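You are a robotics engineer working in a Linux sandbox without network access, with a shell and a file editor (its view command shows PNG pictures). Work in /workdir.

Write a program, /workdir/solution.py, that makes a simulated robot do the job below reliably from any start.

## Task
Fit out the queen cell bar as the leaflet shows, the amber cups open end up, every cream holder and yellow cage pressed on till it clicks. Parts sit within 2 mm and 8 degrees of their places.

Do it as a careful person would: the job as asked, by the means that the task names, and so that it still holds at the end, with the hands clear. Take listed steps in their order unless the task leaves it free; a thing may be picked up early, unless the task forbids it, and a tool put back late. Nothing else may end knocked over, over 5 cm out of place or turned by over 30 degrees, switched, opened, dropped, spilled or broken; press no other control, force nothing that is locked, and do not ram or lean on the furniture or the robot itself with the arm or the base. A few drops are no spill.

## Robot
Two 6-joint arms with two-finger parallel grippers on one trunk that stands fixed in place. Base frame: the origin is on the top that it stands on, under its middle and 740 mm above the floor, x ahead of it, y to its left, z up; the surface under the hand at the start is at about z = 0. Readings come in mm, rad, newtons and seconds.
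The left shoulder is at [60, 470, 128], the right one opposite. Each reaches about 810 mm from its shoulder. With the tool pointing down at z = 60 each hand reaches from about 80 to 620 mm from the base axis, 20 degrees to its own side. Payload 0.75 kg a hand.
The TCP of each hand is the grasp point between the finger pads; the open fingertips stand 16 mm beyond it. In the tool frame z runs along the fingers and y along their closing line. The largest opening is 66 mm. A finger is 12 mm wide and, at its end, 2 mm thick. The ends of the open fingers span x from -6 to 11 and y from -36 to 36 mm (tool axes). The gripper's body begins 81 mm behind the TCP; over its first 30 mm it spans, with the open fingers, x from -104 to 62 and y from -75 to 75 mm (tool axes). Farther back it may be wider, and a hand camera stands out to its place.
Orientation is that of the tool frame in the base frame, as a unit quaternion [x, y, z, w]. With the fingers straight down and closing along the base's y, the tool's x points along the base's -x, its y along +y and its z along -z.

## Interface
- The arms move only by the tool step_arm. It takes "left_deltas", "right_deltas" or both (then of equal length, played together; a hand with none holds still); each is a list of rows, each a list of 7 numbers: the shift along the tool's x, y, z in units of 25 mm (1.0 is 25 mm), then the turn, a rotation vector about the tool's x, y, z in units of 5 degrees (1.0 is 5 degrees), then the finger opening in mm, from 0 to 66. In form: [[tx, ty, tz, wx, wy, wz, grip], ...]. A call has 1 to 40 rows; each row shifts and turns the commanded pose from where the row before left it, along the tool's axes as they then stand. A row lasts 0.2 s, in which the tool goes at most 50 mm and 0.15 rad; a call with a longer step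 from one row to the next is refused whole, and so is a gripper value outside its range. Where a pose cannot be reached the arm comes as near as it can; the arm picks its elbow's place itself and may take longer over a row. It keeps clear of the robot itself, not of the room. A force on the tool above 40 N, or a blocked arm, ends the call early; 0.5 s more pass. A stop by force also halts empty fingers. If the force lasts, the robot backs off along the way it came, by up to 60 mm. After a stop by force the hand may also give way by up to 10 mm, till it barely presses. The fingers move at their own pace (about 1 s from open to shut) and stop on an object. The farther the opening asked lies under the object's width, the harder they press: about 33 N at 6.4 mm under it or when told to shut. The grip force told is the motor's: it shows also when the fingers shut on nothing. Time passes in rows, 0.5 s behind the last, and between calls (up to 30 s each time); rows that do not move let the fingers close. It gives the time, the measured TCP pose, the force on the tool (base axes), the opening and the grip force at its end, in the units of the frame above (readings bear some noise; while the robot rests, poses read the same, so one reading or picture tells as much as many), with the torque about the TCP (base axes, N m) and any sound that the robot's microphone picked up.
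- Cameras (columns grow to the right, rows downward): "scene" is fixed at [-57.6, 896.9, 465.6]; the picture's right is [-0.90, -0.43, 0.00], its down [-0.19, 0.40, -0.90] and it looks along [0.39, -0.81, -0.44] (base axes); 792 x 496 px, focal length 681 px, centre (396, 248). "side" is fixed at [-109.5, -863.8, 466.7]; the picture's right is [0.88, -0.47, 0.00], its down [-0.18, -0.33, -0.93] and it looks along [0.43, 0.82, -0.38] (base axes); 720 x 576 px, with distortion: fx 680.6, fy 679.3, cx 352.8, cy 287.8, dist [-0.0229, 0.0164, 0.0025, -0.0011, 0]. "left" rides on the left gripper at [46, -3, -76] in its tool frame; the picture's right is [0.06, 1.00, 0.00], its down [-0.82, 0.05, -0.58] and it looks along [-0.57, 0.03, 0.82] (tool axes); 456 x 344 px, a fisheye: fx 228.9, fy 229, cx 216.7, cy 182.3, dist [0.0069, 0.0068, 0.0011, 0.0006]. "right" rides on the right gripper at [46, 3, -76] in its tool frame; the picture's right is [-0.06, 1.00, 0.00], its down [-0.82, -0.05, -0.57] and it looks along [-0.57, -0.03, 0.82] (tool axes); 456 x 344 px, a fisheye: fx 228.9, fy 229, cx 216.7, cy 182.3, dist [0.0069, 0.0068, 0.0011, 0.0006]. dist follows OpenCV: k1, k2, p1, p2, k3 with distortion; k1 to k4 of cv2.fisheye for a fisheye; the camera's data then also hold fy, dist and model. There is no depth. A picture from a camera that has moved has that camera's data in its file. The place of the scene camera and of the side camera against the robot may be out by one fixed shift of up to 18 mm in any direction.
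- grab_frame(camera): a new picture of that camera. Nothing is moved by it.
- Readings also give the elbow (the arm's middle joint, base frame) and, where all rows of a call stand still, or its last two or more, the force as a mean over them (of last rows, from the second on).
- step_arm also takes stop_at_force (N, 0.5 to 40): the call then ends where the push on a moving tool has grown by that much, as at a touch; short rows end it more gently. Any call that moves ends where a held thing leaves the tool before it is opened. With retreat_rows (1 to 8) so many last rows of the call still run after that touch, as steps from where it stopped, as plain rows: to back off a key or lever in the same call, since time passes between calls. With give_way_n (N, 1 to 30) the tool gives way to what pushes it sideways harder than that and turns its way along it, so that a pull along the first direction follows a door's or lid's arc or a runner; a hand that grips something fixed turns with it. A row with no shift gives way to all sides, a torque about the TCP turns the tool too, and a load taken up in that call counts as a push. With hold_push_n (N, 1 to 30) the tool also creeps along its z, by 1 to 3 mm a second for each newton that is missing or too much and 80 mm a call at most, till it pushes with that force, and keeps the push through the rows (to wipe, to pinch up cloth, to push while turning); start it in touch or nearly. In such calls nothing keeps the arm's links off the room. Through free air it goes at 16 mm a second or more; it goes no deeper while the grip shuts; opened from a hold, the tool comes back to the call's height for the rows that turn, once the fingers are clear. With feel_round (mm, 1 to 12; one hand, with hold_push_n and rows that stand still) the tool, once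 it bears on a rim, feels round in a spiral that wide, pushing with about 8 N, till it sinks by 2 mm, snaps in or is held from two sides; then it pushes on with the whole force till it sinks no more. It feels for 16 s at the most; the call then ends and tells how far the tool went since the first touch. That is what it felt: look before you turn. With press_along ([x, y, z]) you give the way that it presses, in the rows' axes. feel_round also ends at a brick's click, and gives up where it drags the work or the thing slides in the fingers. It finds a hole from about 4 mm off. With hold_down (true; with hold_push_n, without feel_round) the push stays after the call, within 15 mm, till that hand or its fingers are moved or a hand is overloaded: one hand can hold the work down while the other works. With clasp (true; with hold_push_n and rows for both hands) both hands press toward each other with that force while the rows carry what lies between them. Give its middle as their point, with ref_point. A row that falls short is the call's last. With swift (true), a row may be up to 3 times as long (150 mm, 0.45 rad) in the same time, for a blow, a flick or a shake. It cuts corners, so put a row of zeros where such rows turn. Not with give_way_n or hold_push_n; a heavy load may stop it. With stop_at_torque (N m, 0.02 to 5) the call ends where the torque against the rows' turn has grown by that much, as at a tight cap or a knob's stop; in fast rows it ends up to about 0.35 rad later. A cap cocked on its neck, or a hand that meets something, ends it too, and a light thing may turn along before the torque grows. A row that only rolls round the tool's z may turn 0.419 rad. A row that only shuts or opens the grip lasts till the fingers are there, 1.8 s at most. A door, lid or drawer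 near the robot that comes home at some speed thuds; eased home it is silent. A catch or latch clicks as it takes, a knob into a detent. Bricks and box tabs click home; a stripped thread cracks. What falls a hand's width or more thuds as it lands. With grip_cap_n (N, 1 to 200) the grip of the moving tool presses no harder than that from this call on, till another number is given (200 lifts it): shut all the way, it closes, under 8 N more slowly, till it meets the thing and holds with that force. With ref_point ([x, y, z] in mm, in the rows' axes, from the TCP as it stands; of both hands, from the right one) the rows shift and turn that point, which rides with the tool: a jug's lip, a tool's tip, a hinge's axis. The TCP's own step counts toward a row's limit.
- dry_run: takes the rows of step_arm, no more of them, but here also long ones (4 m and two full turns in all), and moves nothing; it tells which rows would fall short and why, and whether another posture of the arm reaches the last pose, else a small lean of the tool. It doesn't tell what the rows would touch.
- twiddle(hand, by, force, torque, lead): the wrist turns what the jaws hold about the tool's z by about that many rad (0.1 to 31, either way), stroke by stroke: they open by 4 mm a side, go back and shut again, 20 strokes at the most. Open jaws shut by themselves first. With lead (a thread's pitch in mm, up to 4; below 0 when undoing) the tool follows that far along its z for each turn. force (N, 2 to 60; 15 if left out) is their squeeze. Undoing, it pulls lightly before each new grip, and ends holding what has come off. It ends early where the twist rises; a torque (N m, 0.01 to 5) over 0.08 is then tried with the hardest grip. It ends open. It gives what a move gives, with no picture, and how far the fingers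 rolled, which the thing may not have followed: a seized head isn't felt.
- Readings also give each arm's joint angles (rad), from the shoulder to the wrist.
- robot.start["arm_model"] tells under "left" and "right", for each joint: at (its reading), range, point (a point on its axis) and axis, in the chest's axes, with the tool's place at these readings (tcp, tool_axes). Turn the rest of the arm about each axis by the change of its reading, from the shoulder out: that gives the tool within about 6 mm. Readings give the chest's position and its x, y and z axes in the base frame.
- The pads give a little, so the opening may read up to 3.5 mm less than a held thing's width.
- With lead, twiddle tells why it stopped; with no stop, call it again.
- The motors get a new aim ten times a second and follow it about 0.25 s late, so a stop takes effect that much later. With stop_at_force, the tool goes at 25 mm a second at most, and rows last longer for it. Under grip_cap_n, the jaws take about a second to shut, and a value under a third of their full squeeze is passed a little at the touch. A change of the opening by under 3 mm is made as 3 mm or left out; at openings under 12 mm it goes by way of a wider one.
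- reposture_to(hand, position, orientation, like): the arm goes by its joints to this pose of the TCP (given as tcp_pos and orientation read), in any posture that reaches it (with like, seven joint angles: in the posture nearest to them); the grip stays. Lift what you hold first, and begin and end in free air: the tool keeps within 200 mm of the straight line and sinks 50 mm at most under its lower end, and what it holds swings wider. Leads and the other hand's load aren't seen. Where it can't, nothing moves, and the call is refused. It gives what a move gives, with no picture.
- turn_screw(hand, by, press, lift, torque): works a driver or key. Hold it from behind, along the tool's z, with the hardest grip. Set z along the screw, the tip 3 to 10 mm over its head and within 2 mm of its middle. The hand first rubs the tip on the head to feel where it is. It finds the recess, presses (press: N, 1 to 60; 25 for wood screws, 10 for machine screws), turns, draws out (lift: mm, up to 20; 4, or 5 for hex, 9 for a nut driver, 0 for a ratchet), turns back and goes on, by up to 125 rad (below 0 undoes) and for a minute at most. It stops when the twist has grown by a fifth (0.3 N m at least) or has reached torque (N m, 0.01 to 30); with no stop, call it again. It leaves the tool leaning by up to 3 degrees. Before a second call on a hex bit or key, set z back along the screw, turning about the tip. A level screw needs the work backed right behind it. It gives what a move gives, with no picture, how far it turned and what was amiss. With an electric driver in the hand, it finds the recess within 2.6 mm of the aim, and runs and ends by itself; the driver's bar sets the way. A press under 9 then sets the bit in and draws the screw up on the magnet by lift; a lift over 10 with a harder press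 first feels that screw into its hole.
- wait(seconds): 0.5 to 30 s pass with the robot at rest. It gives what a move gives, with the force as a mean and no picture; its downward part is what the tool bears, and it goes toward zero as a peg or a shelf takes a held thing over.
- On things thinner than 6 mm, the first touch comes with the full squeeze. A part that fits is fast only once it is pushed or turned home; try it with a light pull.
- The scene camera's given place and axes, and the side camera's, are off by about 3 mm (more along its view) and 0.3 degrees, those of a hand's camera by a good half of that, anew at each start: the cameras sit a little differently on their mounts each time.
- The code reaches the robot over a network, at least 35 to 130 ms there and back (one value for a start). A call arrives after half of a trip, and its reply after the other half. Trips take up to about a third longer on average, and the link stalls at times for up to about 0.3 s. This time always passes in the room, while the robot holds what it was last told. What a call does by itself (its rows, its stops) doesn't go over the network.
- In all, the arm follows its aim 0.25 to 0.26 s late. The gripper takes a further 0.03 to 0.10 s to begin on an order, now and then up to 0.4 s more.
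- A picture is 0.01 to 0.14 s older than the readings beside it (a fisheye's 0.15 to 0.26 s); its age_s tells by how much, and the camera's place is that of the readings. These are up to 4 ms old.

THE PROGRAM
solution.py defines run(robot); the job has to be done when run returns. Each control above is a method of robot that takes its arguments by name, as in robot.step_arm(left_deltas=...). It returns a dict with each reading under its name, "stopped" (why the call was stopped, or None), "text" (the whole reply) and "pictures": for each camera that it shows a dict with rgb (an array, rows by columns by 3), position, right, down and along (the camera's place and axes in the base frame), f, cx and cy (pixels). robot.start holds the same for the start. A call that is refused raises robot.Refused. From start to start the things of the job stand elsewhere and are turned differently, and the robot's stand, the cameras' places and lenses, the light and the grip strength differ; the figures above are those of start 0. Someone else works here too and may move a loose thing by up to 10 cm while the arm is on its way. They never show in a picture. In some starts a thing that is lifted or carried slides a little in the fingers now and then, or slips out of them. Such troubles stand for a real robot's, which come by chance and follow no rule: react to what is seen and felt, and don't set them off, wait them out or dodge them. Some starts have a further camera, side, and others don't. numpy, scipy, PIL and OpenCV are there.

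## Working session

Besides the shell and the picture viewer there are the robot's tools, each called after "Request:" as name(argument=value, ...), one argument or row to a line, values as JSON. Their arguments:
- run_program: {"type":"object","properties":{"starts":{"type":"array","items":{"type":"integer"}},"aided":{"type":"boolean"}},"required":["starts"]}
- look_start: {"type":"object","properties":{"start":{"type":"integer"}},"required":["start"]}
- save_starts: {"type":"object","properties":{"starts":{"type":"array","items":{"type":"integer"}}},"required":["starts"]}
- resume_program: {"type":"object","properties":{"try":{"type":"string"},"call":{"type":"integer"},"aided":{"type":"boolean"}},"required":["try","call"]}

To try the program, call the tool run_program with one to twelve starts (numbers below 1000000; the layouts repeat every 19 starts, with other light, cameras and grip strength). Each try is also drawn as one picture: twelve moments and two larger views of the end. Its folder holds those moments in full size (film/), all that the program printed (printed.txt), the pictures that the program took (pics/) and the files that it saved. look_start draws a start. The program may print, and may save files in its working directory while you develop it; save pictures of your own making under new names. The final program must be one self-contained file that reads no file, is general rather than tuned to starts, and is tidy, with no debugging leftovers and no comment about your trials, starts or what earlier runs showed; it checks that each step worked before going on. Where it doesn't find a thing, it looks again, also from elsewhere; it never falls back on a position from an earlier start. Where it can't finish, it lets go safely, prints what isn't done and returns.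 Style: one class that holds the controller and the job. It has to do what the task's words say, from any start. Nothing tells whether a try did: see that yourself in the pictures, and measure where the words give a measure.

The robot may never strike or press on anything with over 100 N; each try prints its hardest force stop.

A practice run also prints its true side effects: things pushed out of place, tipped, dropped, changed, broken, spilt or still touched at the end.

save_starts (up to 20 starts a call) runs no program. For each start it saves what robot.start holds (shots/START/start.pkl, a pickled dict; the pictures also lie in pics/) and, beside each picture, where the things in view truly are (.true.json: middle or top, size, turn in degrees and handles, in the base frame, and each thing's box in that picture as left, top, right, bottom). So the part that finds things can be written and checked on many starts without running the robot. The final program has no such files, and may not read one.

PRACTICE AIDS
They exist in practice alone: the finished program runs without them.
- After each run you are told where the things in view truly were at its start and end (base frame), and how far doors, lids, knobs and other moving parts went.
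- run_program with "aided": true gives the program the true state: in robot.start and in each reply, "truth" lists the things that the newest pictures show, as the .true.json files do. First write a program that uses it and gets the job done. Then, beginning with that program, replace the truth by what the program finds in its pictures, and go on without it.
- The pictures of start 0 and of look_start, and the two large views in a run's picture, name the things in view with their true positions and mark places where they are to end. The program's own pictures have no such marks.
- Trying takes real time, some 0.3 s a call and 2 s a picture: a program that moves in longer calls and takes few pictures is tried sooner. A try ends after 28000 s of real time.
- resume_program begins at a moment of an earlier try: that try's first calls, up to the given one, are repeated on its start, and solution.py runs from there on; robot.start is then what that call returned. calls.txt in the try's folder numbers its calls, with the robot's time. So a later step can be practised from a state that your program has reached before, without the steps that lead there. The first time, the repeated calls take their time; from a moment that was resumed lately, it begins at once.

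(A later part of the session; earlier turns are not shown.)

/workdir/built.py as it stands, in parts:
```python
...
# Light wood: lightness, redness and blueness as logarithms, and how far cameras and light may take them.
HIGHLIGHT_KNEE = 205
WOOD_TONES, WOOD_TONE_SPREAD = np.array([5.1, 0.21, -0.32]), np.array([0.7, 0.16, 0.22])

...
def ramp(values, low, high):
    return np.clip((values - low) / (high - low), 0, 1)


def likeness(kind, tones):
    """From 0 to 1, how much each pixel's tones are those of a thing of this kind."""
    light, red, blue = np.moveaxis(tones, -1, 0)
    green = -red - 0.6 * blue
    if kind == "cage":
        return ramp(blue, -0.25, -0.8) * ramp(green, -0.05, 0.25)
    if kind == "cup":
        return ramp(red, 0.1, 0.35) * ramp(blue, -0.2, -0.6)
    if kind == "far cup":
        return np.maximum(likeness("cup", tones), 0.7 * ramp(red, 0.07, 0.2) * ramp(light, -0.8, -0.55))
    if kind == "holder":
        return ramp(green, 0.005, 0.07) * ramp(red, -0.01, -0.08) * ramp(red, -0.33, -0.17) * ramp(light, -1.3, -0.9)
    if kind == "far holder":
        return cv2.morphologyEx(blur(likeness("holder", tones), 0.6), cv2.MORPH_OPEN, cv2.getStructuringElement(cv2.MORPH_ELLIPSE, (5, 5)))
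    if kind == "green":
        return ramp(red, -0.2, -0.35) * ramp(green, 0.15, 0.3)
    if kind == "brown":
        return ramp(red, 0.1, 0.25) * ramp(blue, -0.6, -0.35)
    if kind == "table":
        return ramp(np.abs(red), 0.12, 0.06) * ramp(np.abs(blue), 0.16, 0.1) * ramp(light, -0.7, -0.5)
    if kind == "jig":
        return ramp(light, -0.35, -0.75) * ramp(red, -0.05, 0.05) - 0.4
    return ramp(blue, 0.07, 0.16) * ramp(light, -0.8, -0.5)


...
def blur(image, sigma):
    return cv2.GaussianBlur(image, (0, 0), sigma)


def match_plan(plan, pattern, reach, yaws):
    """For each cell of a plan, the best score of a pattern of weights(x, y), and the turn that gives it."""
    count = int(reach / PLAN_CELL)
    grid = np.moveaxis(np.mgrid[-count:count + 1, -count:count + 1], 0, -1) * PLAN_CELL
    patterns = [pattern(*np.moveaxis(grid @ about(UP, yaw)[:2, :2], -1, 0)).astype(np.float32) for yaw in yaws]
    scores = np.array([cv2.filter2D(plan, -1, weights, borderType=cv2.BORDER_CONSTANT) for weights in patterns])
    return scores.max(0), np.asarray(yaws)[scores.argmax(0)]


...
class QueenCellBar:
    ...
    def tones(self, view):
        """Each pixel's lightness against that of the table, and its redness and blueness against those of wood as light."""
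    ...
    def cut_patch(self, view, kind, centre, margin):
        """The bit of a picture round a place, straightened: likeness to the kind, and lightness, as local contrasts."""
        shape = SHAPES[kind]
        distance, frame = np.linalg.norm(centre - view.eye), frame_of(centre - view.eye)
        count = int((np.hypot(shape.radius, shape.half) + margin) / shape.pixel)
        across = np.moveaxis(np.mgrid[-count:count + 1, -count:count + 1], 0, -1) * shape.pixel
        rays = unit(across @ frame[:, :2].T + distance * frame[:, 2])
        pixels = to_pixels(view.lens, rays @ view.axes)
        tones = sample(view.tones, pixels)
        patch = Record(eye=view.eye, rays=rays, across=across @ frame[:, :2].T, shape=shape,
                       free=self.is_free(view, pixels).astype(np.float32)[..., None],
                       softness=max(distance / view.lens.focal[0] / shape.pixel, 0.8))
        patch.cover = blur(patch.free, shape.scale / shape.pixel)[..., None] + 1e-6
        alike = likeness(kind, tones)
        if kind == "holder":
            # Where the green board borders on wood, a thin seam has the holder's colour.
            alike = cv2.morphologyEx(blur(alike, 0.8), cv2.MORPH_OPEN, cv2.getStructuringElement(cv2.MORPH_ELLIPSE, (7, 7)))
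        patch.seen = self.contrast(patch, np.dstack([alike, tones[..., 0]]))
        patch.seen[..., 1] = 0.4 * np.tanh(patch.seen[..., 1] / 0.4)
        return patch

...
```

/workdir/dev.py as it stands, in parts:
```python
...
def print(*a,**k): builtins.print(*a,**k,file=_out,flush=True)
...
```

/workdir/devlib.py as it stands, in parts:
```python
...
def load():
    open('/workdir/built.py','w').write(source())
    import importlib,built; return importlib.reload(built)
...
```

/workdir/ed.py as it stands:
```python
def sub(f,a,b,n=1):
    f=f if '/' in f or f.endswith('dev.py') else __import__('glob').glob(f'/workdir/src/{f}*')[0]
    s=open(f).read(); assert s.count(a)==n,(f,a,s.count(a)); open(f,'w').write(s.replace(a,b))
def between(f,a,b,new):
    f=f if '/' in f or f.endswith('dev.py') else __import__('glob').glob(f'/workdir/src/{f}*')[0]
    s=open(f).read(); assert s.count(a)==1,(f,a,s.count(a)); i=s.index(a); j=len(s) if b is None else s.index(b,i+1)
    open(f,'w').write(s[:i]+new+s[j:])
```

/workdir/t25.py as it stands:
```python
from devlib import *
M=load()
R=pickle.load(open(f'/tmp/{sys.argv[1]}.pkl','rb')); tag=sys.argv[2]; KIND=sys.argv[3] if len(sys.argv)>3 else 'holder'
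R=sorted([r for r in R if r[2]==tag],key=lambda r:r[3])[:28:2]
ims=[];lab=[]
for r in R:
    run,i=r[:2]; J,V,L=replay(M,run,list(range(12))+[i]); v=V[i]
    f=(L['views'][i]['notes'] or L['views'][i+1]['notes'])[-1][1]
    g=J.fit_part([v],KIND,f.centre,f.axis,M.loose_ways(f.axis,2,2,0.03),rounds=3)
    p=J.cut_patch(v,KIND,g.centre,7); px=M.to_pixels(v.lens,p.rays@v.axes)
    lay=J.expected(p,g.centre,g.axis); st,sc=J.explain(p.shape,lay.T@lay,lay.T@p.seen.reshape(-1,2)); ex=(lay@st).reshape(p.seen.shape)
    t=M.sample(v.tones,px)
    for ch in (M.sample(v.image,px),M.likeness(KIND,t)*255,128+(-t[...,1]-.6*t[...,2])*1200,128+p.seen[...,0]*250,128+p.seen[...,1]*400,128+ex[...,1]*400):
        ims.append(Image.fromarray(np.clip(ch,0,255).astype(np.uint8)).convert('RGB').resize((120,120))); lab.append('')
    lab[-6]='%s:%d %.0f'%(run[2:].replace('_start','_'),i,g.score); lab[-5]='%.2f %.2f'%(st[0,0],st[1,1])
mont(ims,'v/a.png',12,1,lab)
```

View /workdir/v/b.png

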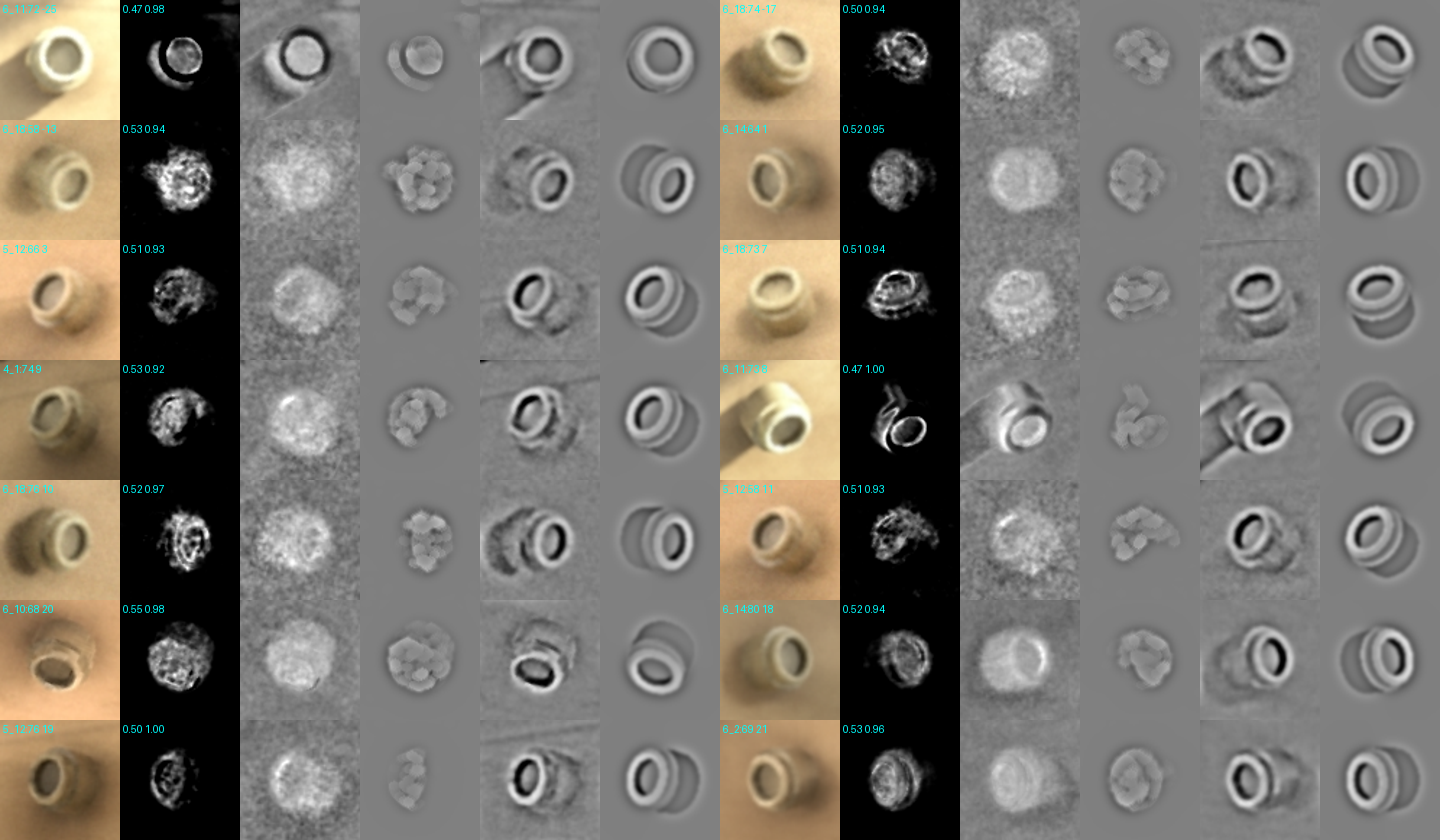

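View /workdir/v/a.png

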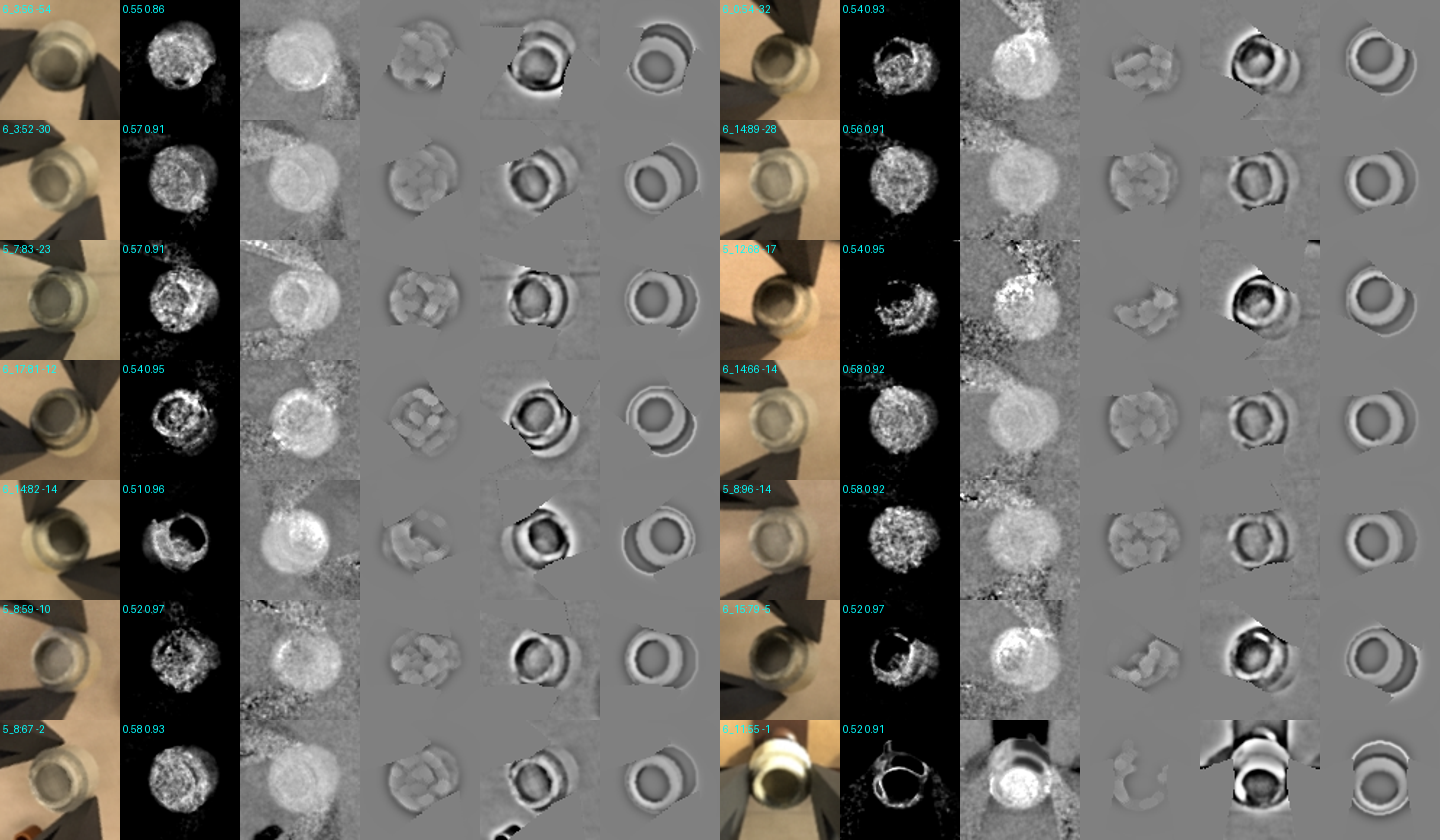

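```bash
cd /workdir && cp /tmp/30_v1.py src/30_view.py && python3 - <<'E'
from ed import *
sub('10',"        return ramp(green, 0.005, 0.07) * ramp(red, -0.01, -0.08) * ramp(red, -0.33, -0.17) * ramp(light, -1.3, -0.9)",
"        return ramp(green, 0.01, 0.045) * ramp(red, -0.33, -0.2) * ramp(blue, -0.3, -0.15) * ramp(light, -1.6, -1.2)")
E
(python3 t24.py v3 > /tmp/v3.txt 2>&1 &) ; sleep 3;  python3 - <<'E'
from ed import *
sub('10',"ramp(green, 0.01, 0.045) * ramp(red, -0.33, -0.2)","ramp(green, 0.012, 0.035) * ramp(red, 0.08, 0.02) * ramp(red, -0.33, -0.2)")
E
python3 t24.py v4; sleep 5; cat /tmp/v3.txt
```

```text
v4 examine       n229 pcts 0,2,10,50 [ 29.  87. 147. 292.] false 50,90,98,100 [-94. -66. -32.  73.]
v4 pick          n88 pcts 0,2,10,50 [ 51. 182. 247. 315.] false 50,90,98,100 [-89. -52. -34.  -2.]
v4 measure_held  n311 pcts 0,2,10,50 [  6.  53. 106. 193.] false 50,90,98,100 
v4 put_on        n37 pcts 0,2,10,50 [303. 349. 390. 512.] false 50,90,98,100 
6_2:97:6 5_12:68:20 6_18:68:29 6_0:54:39 6_11:54:44 6_11:73:45 5_12:61:46 5_12:60:49 6_11:74:51 5_12:53:52 6_11:72:55 5_12:69:56 6_2:65:62 5_12:66:65
false 5_13:64:73 6_11:52:12 6_11:67:-2 6_3:69:-24 6_11:66:-25 5_13:63:-26 6_9:66:-31 6_18:59:-36
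v3 examine       n229 pcts 0,2,10,50 [ 23.  59. 115. 236.] false 50,90,98,100 [-94. -67. -33.  73.]
v3 pick          n88 pcts 0,2,10,50 [ 30. 124. 186. 251.] false 50,90,98,100 [-91. -52. -33.  -7.]
v3 measure_held  n311 pcts 0,2,10,50 [-12.  37.  83. 173.] false 50,90,98,100 
v3 put_on        n37 pcts 0,2,10,50 [270. 309. 332. 466.] false 50,90,98,100 
6_2:97:-12 5_12:68:7 6_18:68:23 6_0:54:27 5_6:75:29 6_11:72:30 6_11:74:30 5_12:60:31 5_12:61:36 5_12:53:36 6_11:73:38 6_2:65:39 6_11:54:41 5_12:66:43
false 5_13:64:73 6_11:52:12 6_11:67:-7 6_11:66:-22 5_13:63:-26 6_9:66:-28 6_3:69:-28 6_18:59:-35
```

```bash
cd /workdir && cat > t26.py <<'E'
import pickle,sys,numpy as np
np.set_printoptions(precision=2,suppress=True)
B=pickle.load(open(f'/tmp/{sys.argv[1]}.pkl','rb'))
for n in sys.argv[1:]:
    R=pickle.load(open(f'/tmp/{n}.pkl','rb'))
    for tag in ('examine','pick','measure_held'):
        D=[]
        for run in {r[0] for r in R}:
            d=np.array([r[5:] for r in R if r[0]==run and r[2]==tag]); D+=list(d-np.median(d,0)) if len(d) else []
        dd=np.array([np.array(r[5:])-b[5:] for r,b in zip(R,B) if r[2]==tag])
        print(n,tag,'mad',np.median(np.abs(D),0)*1.48,'vs base mean',dd.mean(0),'sd',dd.std(0))
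E
python3 t26.py base v4; python3 t25.py v4 examine; cp v/a.png v/b.png; python3 t25.py v4 measure_held
```

```text
base examine mad [0.97 0.66 0.83] vs base mean [0. 0. 0.] sd [0. 0. 0.]
base pick mad [0.85 0.67 0.83] vs base mean [0. 0. 0.] sd [0. 0. 0.]
base measure_held mad [1.17 0.52 1.25] vs base mean [0. 0. 0.] sd [0. 0. 0.]
v4 examine mad [1.03 0.62 0.86] vs base mean [0.04 0.01 0.07] sd [0.3  0.28 0.49]
v4 pick mad [0.74 0.59 0.72] vs base mean [ 0.01 -0.03  0.17] sd [0.21 0.2  0.42]
v4 measure_held mad [1.15 0.51 1.25] vs base mean [ 0.11 -0.03 -0.11] sd [0.25 0.25 0.29]
```

View /workdir/v/b.png

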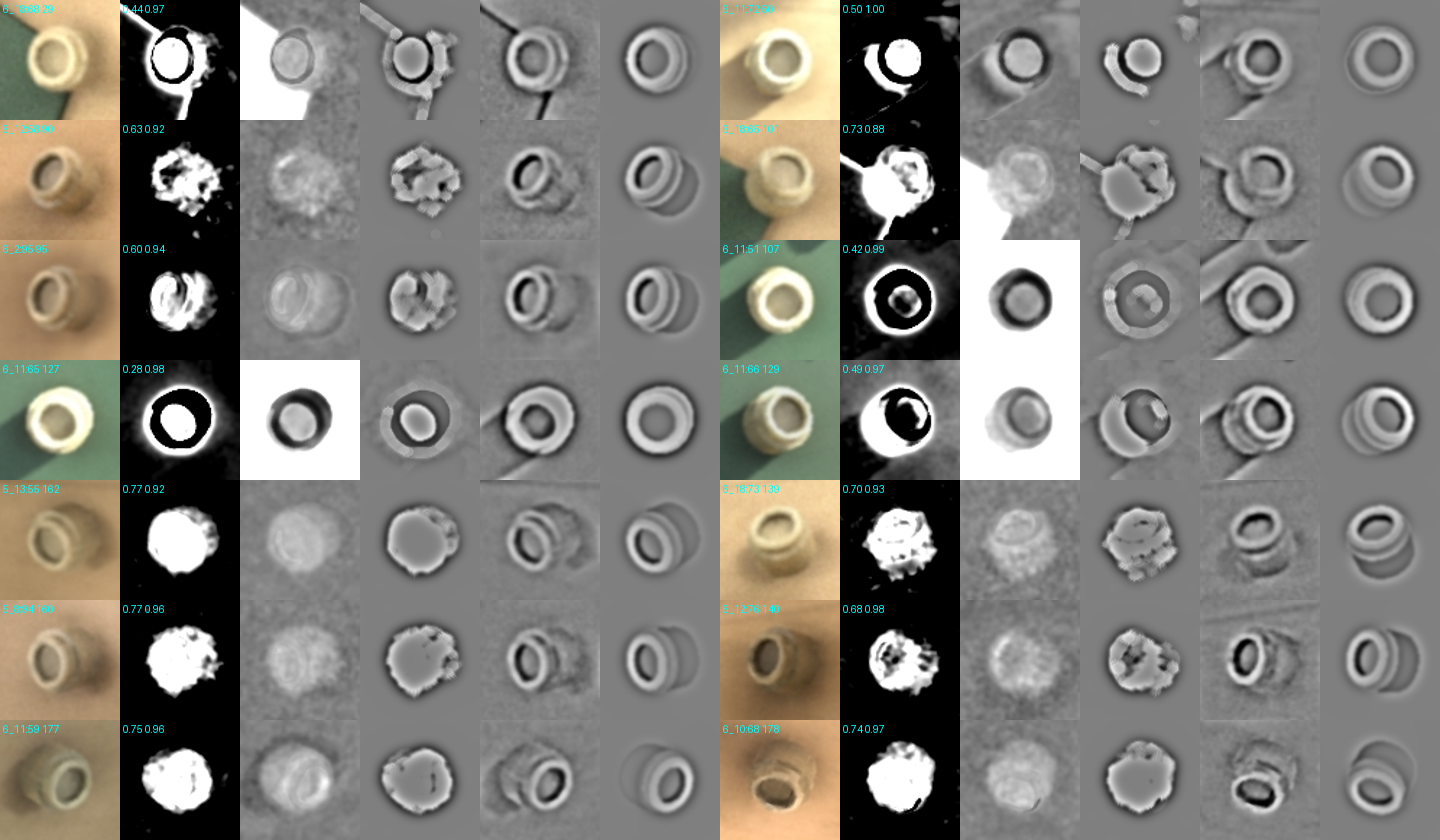

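View /workdir/v/a.png

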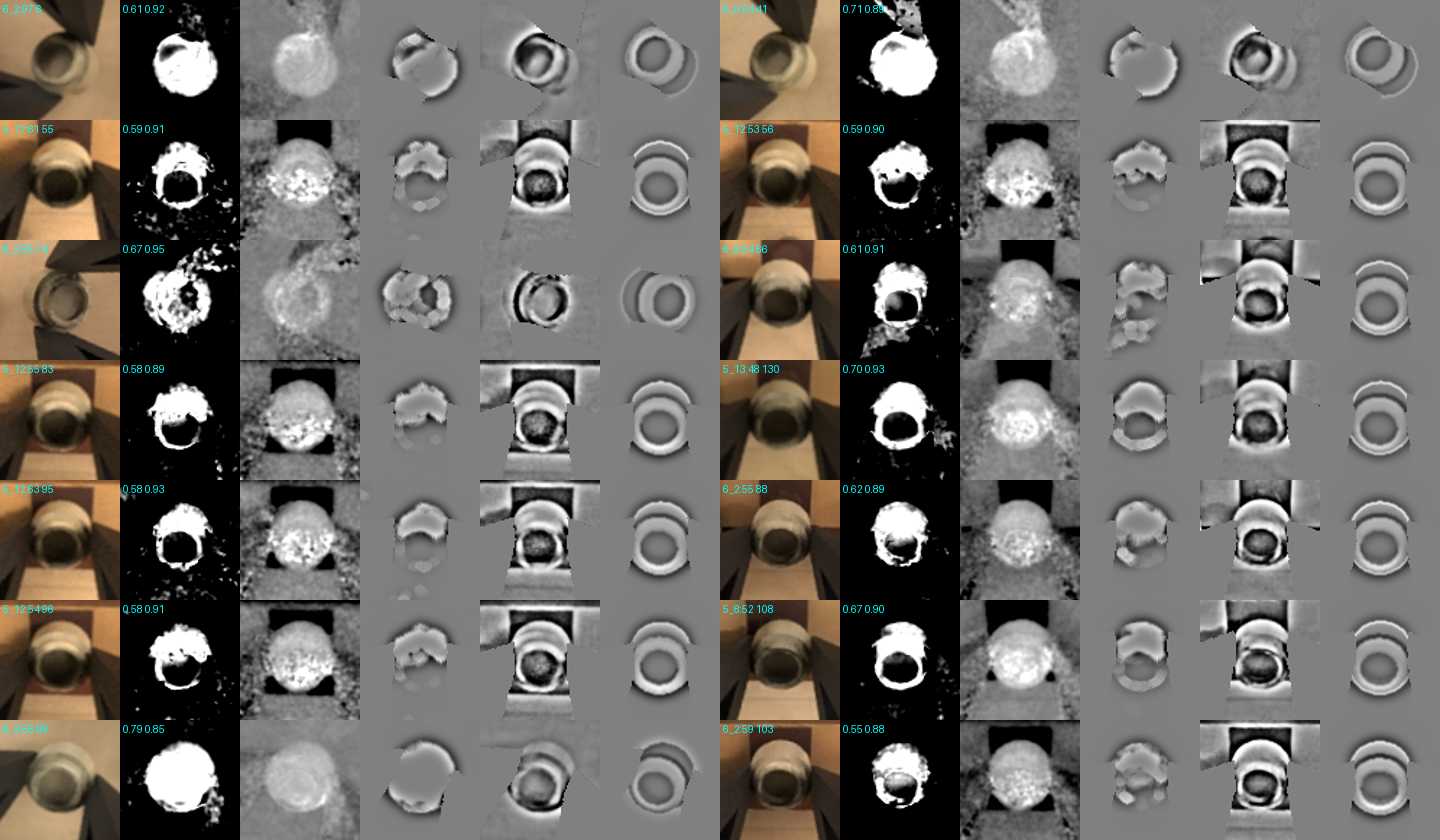

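```bash
cd /workdir && python3 - <<'E'
from ed import *
between('10',"        return ramp(green, 0.012, 0.035)","    if kind == \"far holder\"","        return ramp(green, 0.012, 0.035) * ramp(green, 0.2, 0.13) * ramp(red, 0.08, 0.02) * ramp(light, -2.3, -1.8)\n")
E
(python3 t24.py v5 > /tmp/v5.txt 2>&1 &) ; sleep 3;  python3 - <<'E'
from ed import *
sub('10',"ramp(green, 0.012, 0.035) * ramp(green, 0.2, 0.13) * ramp(red, 0.08, 0.02)","ramp(green, 0.008, 0.028) * ramp(green, 0.16, 0.1) * ramp(red, 0.08, 0.02)")
E
python3 t24.py v6; sleep 5; cat /tmp/v5.txt; python3 t26.py base v5 v6
```

```text
v6 examine       n229 pcts 0,2,10,50 [ 51. 125. 192. 312.] false 50,90,98,100 [-94. -69. -40.  74.]
v6 pick          n88 pcts 0,2,10,50 [ 77. 234. 289. 337.] false 50,90,98,100 [-91. -53. -37. -32.]
v6 measure_held  n311 pcts 0,2,10,50 [ -6.  84. 141. 233.] false 50,90,98,100 
v6 put_on        n37 pcts 0,2,10,50 [351. 386. 434. 533.] false 50,90,98,100 
6_2:97:-6 5_12:68:13 6_0:54:35 5_12:60:46 6_11:54:50 6_11:73:51 6_11:72:72 6_11:74:77 5_12:61:78 6_18:68:83 5_12:53:84 5_12:69:86 6_9:54:97 6_11:55:101
false 5_13:64:74 6_11:52:21 5_13:63:-26 6_14:81:-32 6_18:59:-33 6_11:66:-34 6_11:67:-39 6_9:66:-39
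v5 examine       n229 pcts 0,2,10,50 [ 45.  87. 156. 300.] false 50,90,98,100 [-94. -71. -41.  74.]
v5 pick          n88 pcts 0,2,10,50 [ 51. 195. 260. 316.] false 50,90,98,100 [-93. -53. -36. -34.]
v5 measure_held  n311 pcts 0,2,10,50 [ -4.  55. 113. 217.] false 50,90,98,100 
v5 put_on        n37 pcts 0,2,10,50 [303. 349. 390. 510.] false 50,90,98,100 
6_2:97:-4 5_12:68:10 6_0:54:35 5_12:60:38 6_11:73:45 6_11:54:48 5_12:53:51 6_11:74:51 5_12:61:53 6_18:68:55 6_11:72:55 6_2:65:61 6_9:54:62 5_12:69:65
false 5_13:64:74 6_11:52:21 6_11:66:-12 5_13:63:-26 6_11:67:-34 6_18:59:-36 6_14:81:-36 5_8:56:-39
base examine mad [0.97 0.66 0.83] vs base mean [0. 0. 0.] sd [0. 0. 0.]
base pick mad [0.85 0.67 0.83] vs base mean [0. 0. 0.] sd [0. 0. 0.]
base measure_held mad [1.17 0.52 1.25] vs base mean [0. 0. 0.] sd [0. 0. 0.]
v5 examine mad [1.   0.61 0.82] vs base mean [ 0.04 -0.01 -0.1 ] sd [0.32 0.32 0.65]
v5 pick mad [0.75 0.58 0.83] vs base mean [-0.02 -0.04 -0.02] sd [0.22 0.23 0.57]
v5 measure_held mad [1.09 0.52 1.15] vs base mean [ 0.14  0.01 -0.21] sd [0.28 0.27 0.33]
v6 examine mad [0.99 0.62 0.82] vs base mean [-0.01 -0.05 -0.03] sd [0.35 0.31 0.7 ]
v6 pick mad [0.78 0.56 0.82] vs base mean [-0.05 -0.08  0.04] sd [0.24 0.26 0.66]
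v6 measure_held mad [1.07 0.52 1.13] vs base mean [ 0.12 -0.02 -0.16] sd [0.3  0.31 0.36]
```

```bash
cd /workdir && python3 - <<'E'
from ed import *
sub('10','''        return cv2.morphologyEx(blur(likeness("holder", tones), 0.6), cv2.MORPH_OPEN, cv2.getStructuringElement(cv2.MORPH_ELLIPSE, (5, 5)))''',
'''        return opened(likeness("holder", tones) * ramp(light, -1.3, -0.9), 5)''')
sub('10','''def match_plan(''','''def opened(image, width):
    """The image without its bright specks and lines of less than this width."""
    return cv2.morphologyEx(blur(image, 0.7), cv2.MORPH_OPEN, cv2.getStructuringElement(cv2.MORPH_ELLIPSE, (width, width)))


def match_plan(''')
sub('50','cv2.morphologyEx(blur(alike, 0.8), cv2.MORPH_OPEN, cv2.getStructuringElement(cv2.MORPH_ELLIPSE, (7, 7)))','opened(alike, 7)')
sub('10','HIGHLIGHT_KNEE = 205\n','')
E
(python3 t24.py cup1 cup > /tmp/v5.txt 2>&1 &) ; python3 t17.py; cat /tmp/v5.txt
```

```text
023_start0 ho 0.57/0.06 cu 0.20/0.10 ca 0.47/0.11
024_start1 ho 0.52/0.08 cu 0.22/0.10 ca 0.45/0.12
024_start2 ho 0.61/0.05 cu 0.11/0.11@180,-12 ca 0.50/0.11
024_start3 ho 0.64/0.19 cu 0.25/0.12 ca 0.43/0.10
025_start10 ho 0.60/0.23 cu 0.29/0.07 ca 0.33/0.11
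025_start11 ho 0.14/0.21@543,-729 cu 0.31/0.12 ca 0.46/0.11
025_start12 ho 0.62/0.16 cu 0.13/0.07 ca 0.53/0.12
025_start13 ho 0.58/0.29 cu 0.20/0.10 ca 0.48/0.13
025_start14 ho 0.59/0.33 cu 0.18/0.12@282,-588 ca 0.28/0.10
025_start15 ho 0.61/0.16 cu 0.22/0.08 ca 0.46/0.10
025_start4 ho 0.66/0.33 cu 0.22/0.13 ca 0.42/0.11
025_start5 ho 0.65/0.22 cu 0.29/0.10 ca 0.40/0.11
025_start6 ho 0.42/0.26@120,-735 cu 0.25/0.19@330,-561 ca 0.52/0.10
025_start7 ho 0.60/0.25 cu 0.16/0.12@171,579 ca 0.49/0.12
025_start8 ho 0.54/0.13 cu 0.25/0.09 ca 0.40/0.11
025_start9 ho 0.58/0.12 cu 0.15/0.11@129,-183 ca 0.52/0.12
026_start0 ho 0.57/0.09 cu 0.19/0.21@84,-672 ca 0.46/0.11
026_start10 ho 0.56/0.22 cu 0.28/0.08 ca 0.35/0.11
026_start11 ho 0.16/0.14@585,-714 cu 0.31/0.12 ca 0.45/0.10
026_start14 ho 0.59/0.23 cu 0.18/0.10 ca 0.29/0.11
026_start15 ho 0.62/0.24 cu 0.20/0.10 ca 0.46/0.10
026_start17 ho 0.56/0.14 cu 0.11/0.13@246,-489 ca 0.46/0.10
026_start18 ho 0.47/0.22 cu 0.15/0.07 ca 0.30/0.10
026_start2 ho 0.57/0.05 cu 0.08/0.12@243,-531 ca 0.50/0.10
026_start3 ho 0.64/0.25 cu 0.23/0.10 ca 0.41/0.10
026_start9 ho 0.64/0.11 cu 0.15/0.10@189,-186 ca 0.52/0.12
holder weak [0.14 0.16 0.42 0.47 0.52] false [0.33 0.33 0.29 0.26 0.25] inversions 1
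cup weak [0.08 0.11 0.11 0.13 0.15] false [0.21 0.19 0.13 0.13 0.12] inversions 3
cage weak [0.28 0.29 0.3  0.33 0.35] false [0.13 0.12 0.12 0.12 0.12] inversions 0
cup1 examine       n234 pcts 0,2,10,50 [ 65.  89. 209. 322.] false 50,90,98,100 [-65. -51. -25.   5.]
cup1 pick          n91 pcts 0,2,10,50 [ 64. 126. 225. 306.] false 50,90,98,100 [-71. -43. -10.  -1.]
cup1 measure_held  n339 pcts 0,2,10,50 [  3.  43. 102. 187.] false 50,90,98,100 
cup1 put_on        n32 pcts 0,2,10,50 [227. 238. 263. 303.] false 50,90,98,100 
5_6:119:0 4_1:130:3 4_1:131:9 4_1:132:17 4_1:129:27 6_3:107:37 6_3:106:37 4_1:125:41 5_6:115:44 6_9:111:54 6_18:122:63 6_3:105:64 5_7:125:65 5_6:118:72
false 5_6:110:5 6_3:125:-1 5_4:100:-1 6_9:147:-1 5_7:122:-15 5_5:95:-16 5_13:109:-16 5_13:105:-18
```

```bash
cd /workdir && python3 - <<'E'
from ed import *
sub('30',"        tones[..., 1:] = blur(tones[..., 1:], 0.8)\n","")
sub('10','''        return ramp(green, 0.008, 0.028) * ramp(green, 0.16, 0.1) * ramp(red, 0.08, 0.02) * ramp(light, -2.3, -1.8)''',
'''        green = blur(green, 1.0)
        return ramp(green, 0.008, 0.028) * ramp(green, 0.16, 0.1) * ramp(red, 0.08, 0.02) * ramp(light, -2.3, -1.8)''')
E
(python3 t24.py cup2 cup > /tmp/v5.txt 2>&1; python3 t24.py v7 >> /tmp/v5.txt 2>&1 ) & python3 t17.py; wait; cat /tmp/v5.txt
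```

```text
023_start0 ho 0.58/0.07 cu 0.22/0.10 ca 0.48/0.11
024_start1 ho 0.55/0.08 cu 0.24/0.11 ca 0.46/0.12
024_start2 ho 0.62/0.06 cu 0.15/0.11@243,-531 ca 0.52/0.11
024_start3 ho 0.64/0.17 cu 0.28/0.12 ca 0.44/0.10
025_start10 ho 0.61/0.22 cu 0.30/0.08 ca 0.35/0.12
025_start11 ho 0.13/0.20@543,-729 cu 0.34/0.12 ca 0.46/0.11
025_start12 ho 0.62/0.15 cu 0.14/0.08@294,-447 ca 0.53/0.12
025_start13 ho 0.59/0.30 cu 0.23/0.11 ca 0.48/0.13
025_start14 ho 0.60/0.35 cu 0.22/0.14@282,-588 ca 0.29/0.10
025_start15 ho 0.61/0.15 cu 0.25/0.09 ca 0.48/0.10
025_start4 ho 0.66/0.33 cu 0.25/0.14 ca 0.43/0.11
025_start5 ho 0.65/0.24 cu 0.32/0.10 ca 0.40/0.11
025_start6 ho 0.41/0.25@120,-735 cu 0.27/0.20@330,-561 ca 0.53/0.11
025_start7 ho 0.59/0.26 cu 0.18/0.12@171,579 ca 0.50/0.13
025_start8 ho 0.54/0.14 cu 0.27/0.10 ca 0.42/0.12
025_start9 ho 0.59/0.12 cu 0.16/0.10@126,45 ca 0.50/0.12
026_start0 ho 0.57/0.09 cu 0.22/0.22@84,-672 ca 0.47/0.11
026_start10 ho 0.57/0.22 cu 0.31/0.09 ca 0.36/0.11
026_start11 ho 0.15/0.14@585,-714 cu 0.33/0.12 ca 0.45/0.11
026_start14 ho 0.59/0.23 cu 0.22/0.11 ca 0.30/0.11
026_start15 ho 0.62/0.23 cu 0.22/0.10 ca 0.47/0.10
026_start17 ho 0.58/0.14 cu 0.14/0.14@246,-489 ca 0.46/0.10
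026_start18 ho 0.50/0.22 cu 0.17/0.07 ca 0.31/0.10
026_start2 ho 0.58/0.06 cu 0.11/0.13@243,-531 ca 0.52/0.11
026_start3 ho 0.65/0.25 cu 0.27/0.11 ca 0.43/0.10
026_start9 ho 0.64/0.12 cu 0.17/0.10 ca 0.50/0.12
holder weak [0.13 0.15 0.41 0.5  0.54] false [0.35 0.33 0.3  0.26 0.25] inversions 1
cup weak [0.11 0.14 0.14 0.15 0.16] false [0.22 0.2  0.14 0.14 0.14] inversions 1
cage weak [0.29 0.3  0.31 0.35 0.36] false [0.13 0.13 0.12 0.12 0.12] inversions 0
cup2 examine       n234 pcts 0,2,10,50 [ 67. 100. 218. 325.] false 50,90,98,100 [-65. -51. -24.   4.]
cup2 pick          n91 pcts 0,2,10,50 [ 76. 132. 229. 308.] false 50,90,98,100 [-71. -43. -10.  -1.]
cup2 measure_held  n339 pcts 0,2,10,50 [  3.  46. 108. 193.] false 50,90,98,100 
cup2 put_on        n32 pcts 0,2,10,50 [224. 233. 266. 302.] false 50,90,98,100 
5_6:119:-2 4_1:130:3 4_1:131:9 4_1:132:15 4_1:129:24 6_3:106:37 5_6:115:41 6_3:107:42 4_1:125:48 6_9:111:55 5_7:125:67 6_18:122:69 5_6:126:73 6_3:105:76
false 5_6:110:4 6_3:125:-1 5_4:100:-1 6_9:147:-1 5_7:122:-15 5_5:95:-16 5_13:109:-16 5_13:105:-18
v7 examine       n229 pcts 0,2,10,50 [ 55. 133. 198. 323.] false 50,90,98,100 [-94. -68. -40.  73.]
v7 pick          n88 pcts 0,2,10,50 [ 89. 245. 297. 350.] false 50,90,98,100 [-91. -53. -39. -32.]
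v7 measure_held  n311 pcts 0,2,10,50 [ -5.  93. 144. 238.] false 50,90,98,100 
v7 put_on        n37 pcts 0,2,10,50 [376. 404. 436. 542.] false 50,90,98,100 
6_2:97:-5 5_12:68:12 6_0:54:37 5_12:60:43 6_11:54:55 6_11:73:55 6_11:72:81 5_12:53:83 6_11:74:89 5_12:61:93 5_12:69:97 6_2:55:106 5_12:70:106 6_18:68:106
false 5_13:64:73 6_11:52:21 5_13:63:-26 6_14:81:-32 6_11:66:-35 6_11:67:-38 6_9:66:-39 6_18:59:-39
```

```bash
cd /workdir && sed -i 's/128+(-t\[...,1\]-.6\*t\[...,2\])\*1200,/(128+(-t[...,1]-.6*t[...,2])*1200 if KIND=="holder" else np.dstack([128+t[...,1]*250,128+t[...,0]*60,128+t[...,2]*150])),/' t25.py && python3 t25.py cup2 examine cup; cp v/a.png v/b.png; python3 t25.py cup2 measure_held cup
```

```text
(no output)
```

View /workdir/v/b.png

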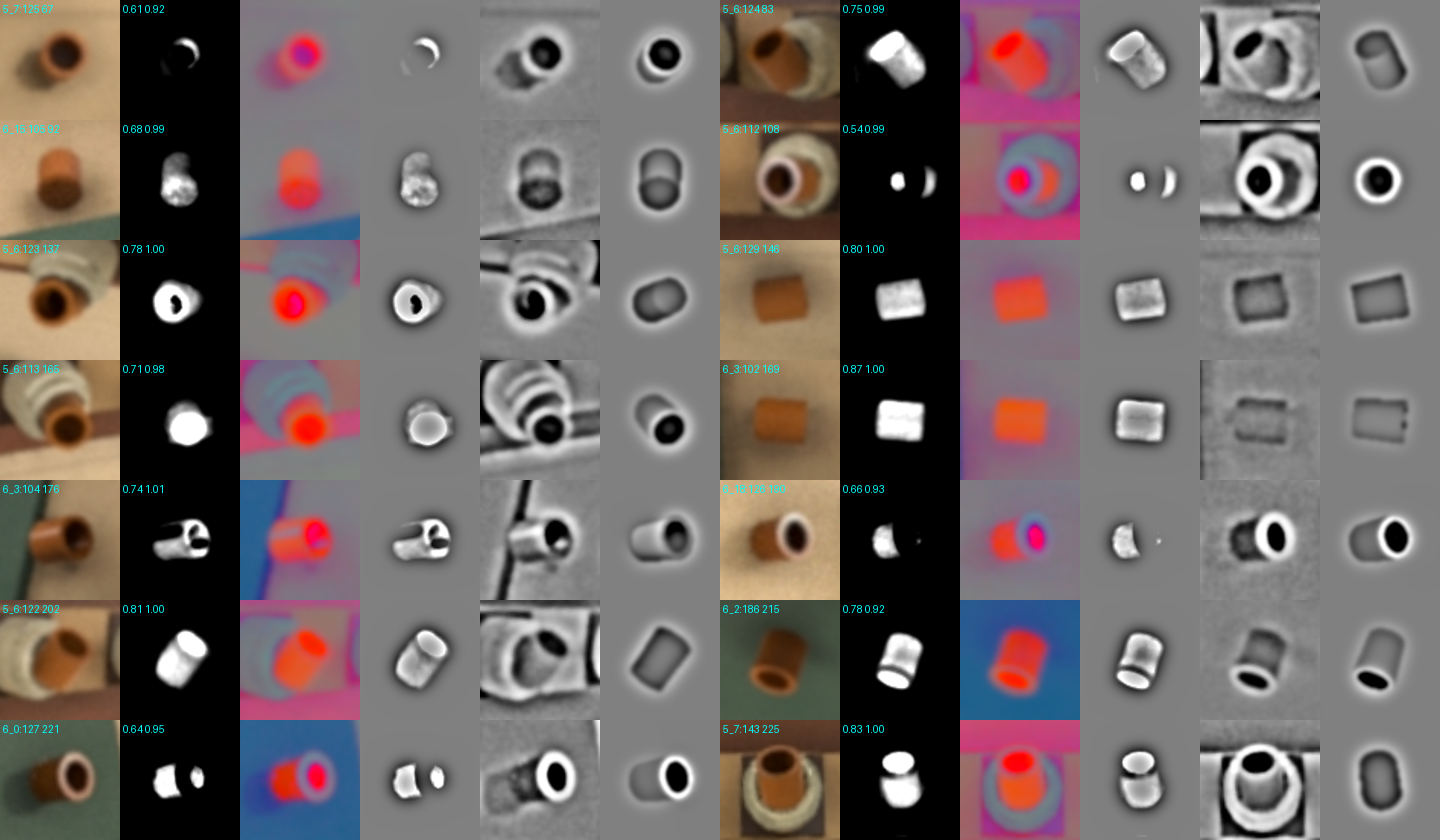

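View /workdir/v/a.png

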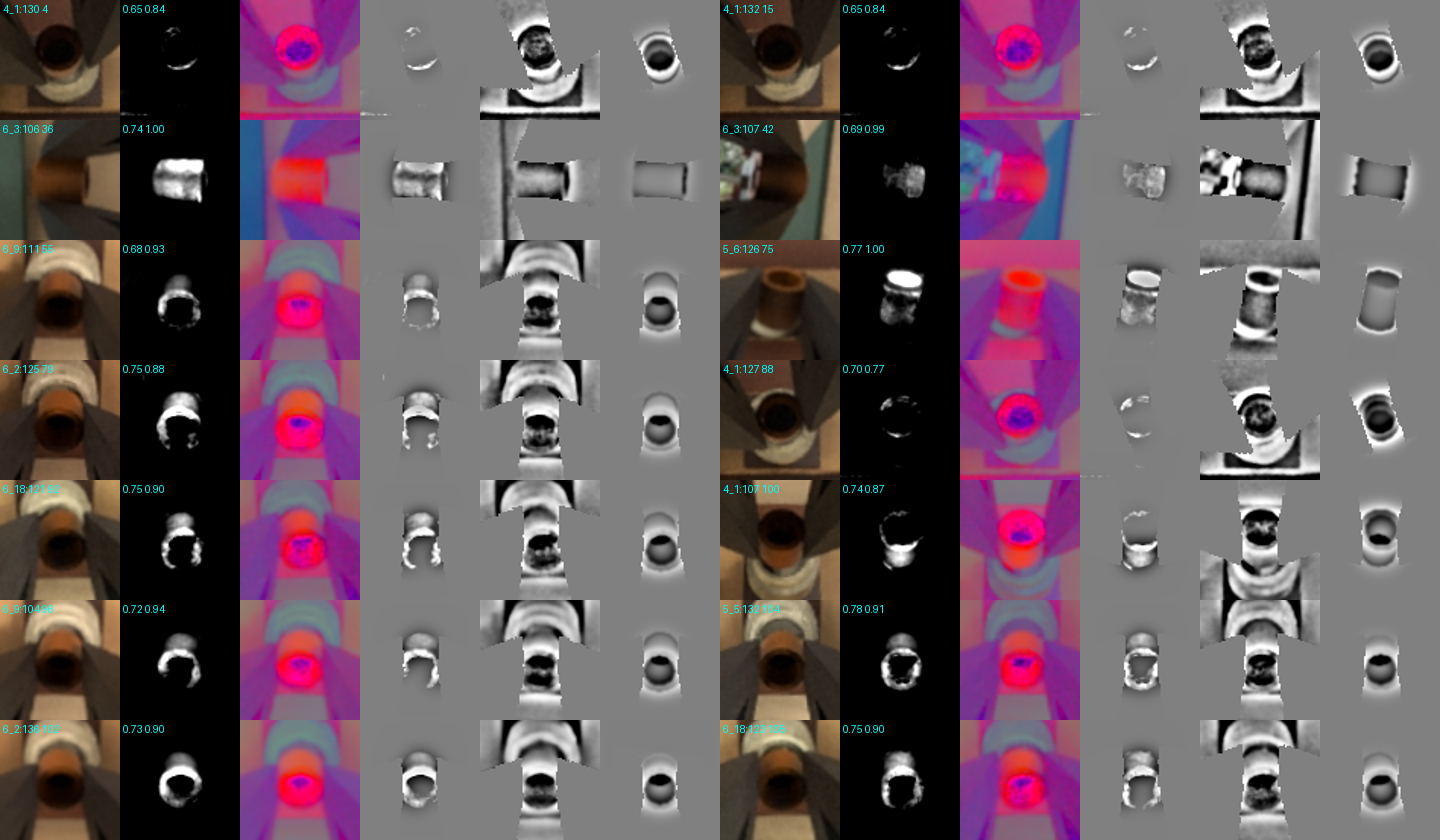

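```bash
cd /workdir && python3 - <<'E'
from ed import *
sub('10','''        return ramp(red, 0.1, 0.35) * ramp(blue, -0.2, -0.6)
''','''        return np.maximum(ramp(red, 0.1, 0.3) * ramp(blue, -0.12, -0.42), ramp(red, 0.42, 0.55))
''')
E
(python3 t24.py cup3 cup > /tmp/v5.txt 2>&1 &) ; sleep 3;  python3 - <<'E'
from ed import *
sub('10',"ramp(red, 0.42, 0.55))","ramp(red - 0.2 * np.minimum(light + 1.7, 0), 0.38, 0.5))")
E
python3 t24.py cup4 cup; sleep 5; cat /tmp/v5.txt; python3 t26.py cup2 cup3 cup4;  python3 t25.py cup4 measure_held cup
```

```text
cup4 examine       n234 pcts 0,2,10,50 [105. 156. 251. 354.] false 50,90,98,100 [-65. -51. -24.   8.]
cup4 pick          n91 pcts 0,2,10,50 [152. 192. 285. 346.] false 50,90,98,100 [-71. -44. -10.  -1.]
cup4 measure_held  n339 pcts 0,2,10,50 [ 21.  77. 149. 226.] false 50,90,98,100 
cup4 put_on        n32 pcts 0,2,10,50 [240. 252. 274. 322.] false 50,90,98,100 
5_6:115:21 5_6:119:32 4_1:131:33 4_1:130:35 4_1:132:37 5_6:126:73 6_3:106:73 5_6:118:75 5_6:117:77 6_3:107:85 4_1:129:100 5_13:111:104 5_6:112:105 5_13:112:110
false 5_6:110:8 6_3:125:-1 5_4:100:-1 6_9:147:-1 5_7:122:-15 5_13:109:-16 5_5:95:-16 5_13:105:-17
cup3 examine       n234 pcts 0,2,10,50 [ 99. 156. 252. 354.] false 50,90,98,100 [-65. -51. -24.   8.]
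cup3 pick          n91 pcts 0,2,10,50 [152. 192. 286. 346.] false 50,90,98,100 [-71. -44. -10.  -1.]
cup3 measure_held  n339 pcts 0,2,10,50 [  3.  73. 157. 229.] false 50,90,98,100 
cup3 put_on        n32 pcts 0,2,10,50 [240. 252. 274. 323.] false 50,90,98,100 
4_1:131:3 4_1:132:21 5_6:115:21 4_1:130:26 5_6:119:32 4_1:129:68 5_6:126:73 6_3:107:73 6_3:106:73 4_1:125:77 5_6:112:99 5_13:111:108 5_13:112:110 5_6:118:110
false 5_6:110:8 6_3:125:-1 5_4:100:-1 6_9:147:-1 5_7:122:-15 5_13:109:-16 5_5:95:-16 5_13:105:-17
cup2 examine mad [0.9  0.7  0.78] vs base mean [0. 0. 0.] sd [0. 0. 0.]
cup2 pick mad [0.74 0.66 0.46] vs base mean [0. 0. 0.] sd [0. 0. 0.]
cup2 measure_held mad [1.14 0.57 1.14] vs base mean [0. 0. 0.] sd [0. 0. 0.]
cup3 examine mad [0.85 0.73 0.81] vs base mean [-0.11 -0.12  0.2 ] sd [0.3  0.27 0.63]
cup3 pick mad [0.71 0.71 0.47] vs base mean [-0.04 -0.1   0.21] sd [0.14 0.17 0.48]
cup3 measure_held mad [1.2  0.57 1.23] vs base mean [-0.03  0.01  0.03] sd [0.28 0.16 0.47]
cup4 examine mad [0.82 0.73 0.81] vs base mean [-0.11 -0.12  0.2 ] sd [0.3  0.28 0.61]
cup4 pick mad [0.72 0.74 0.49] vs base mean [-0.04 -0.1   0.22] sd [0.14 0.18 0.48]
cup4 measure_held mad [1.26 0.57 1.14] vs base mean [-0.04  0.01 -0.  ] sd [0.26 0.16 0.46]
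```

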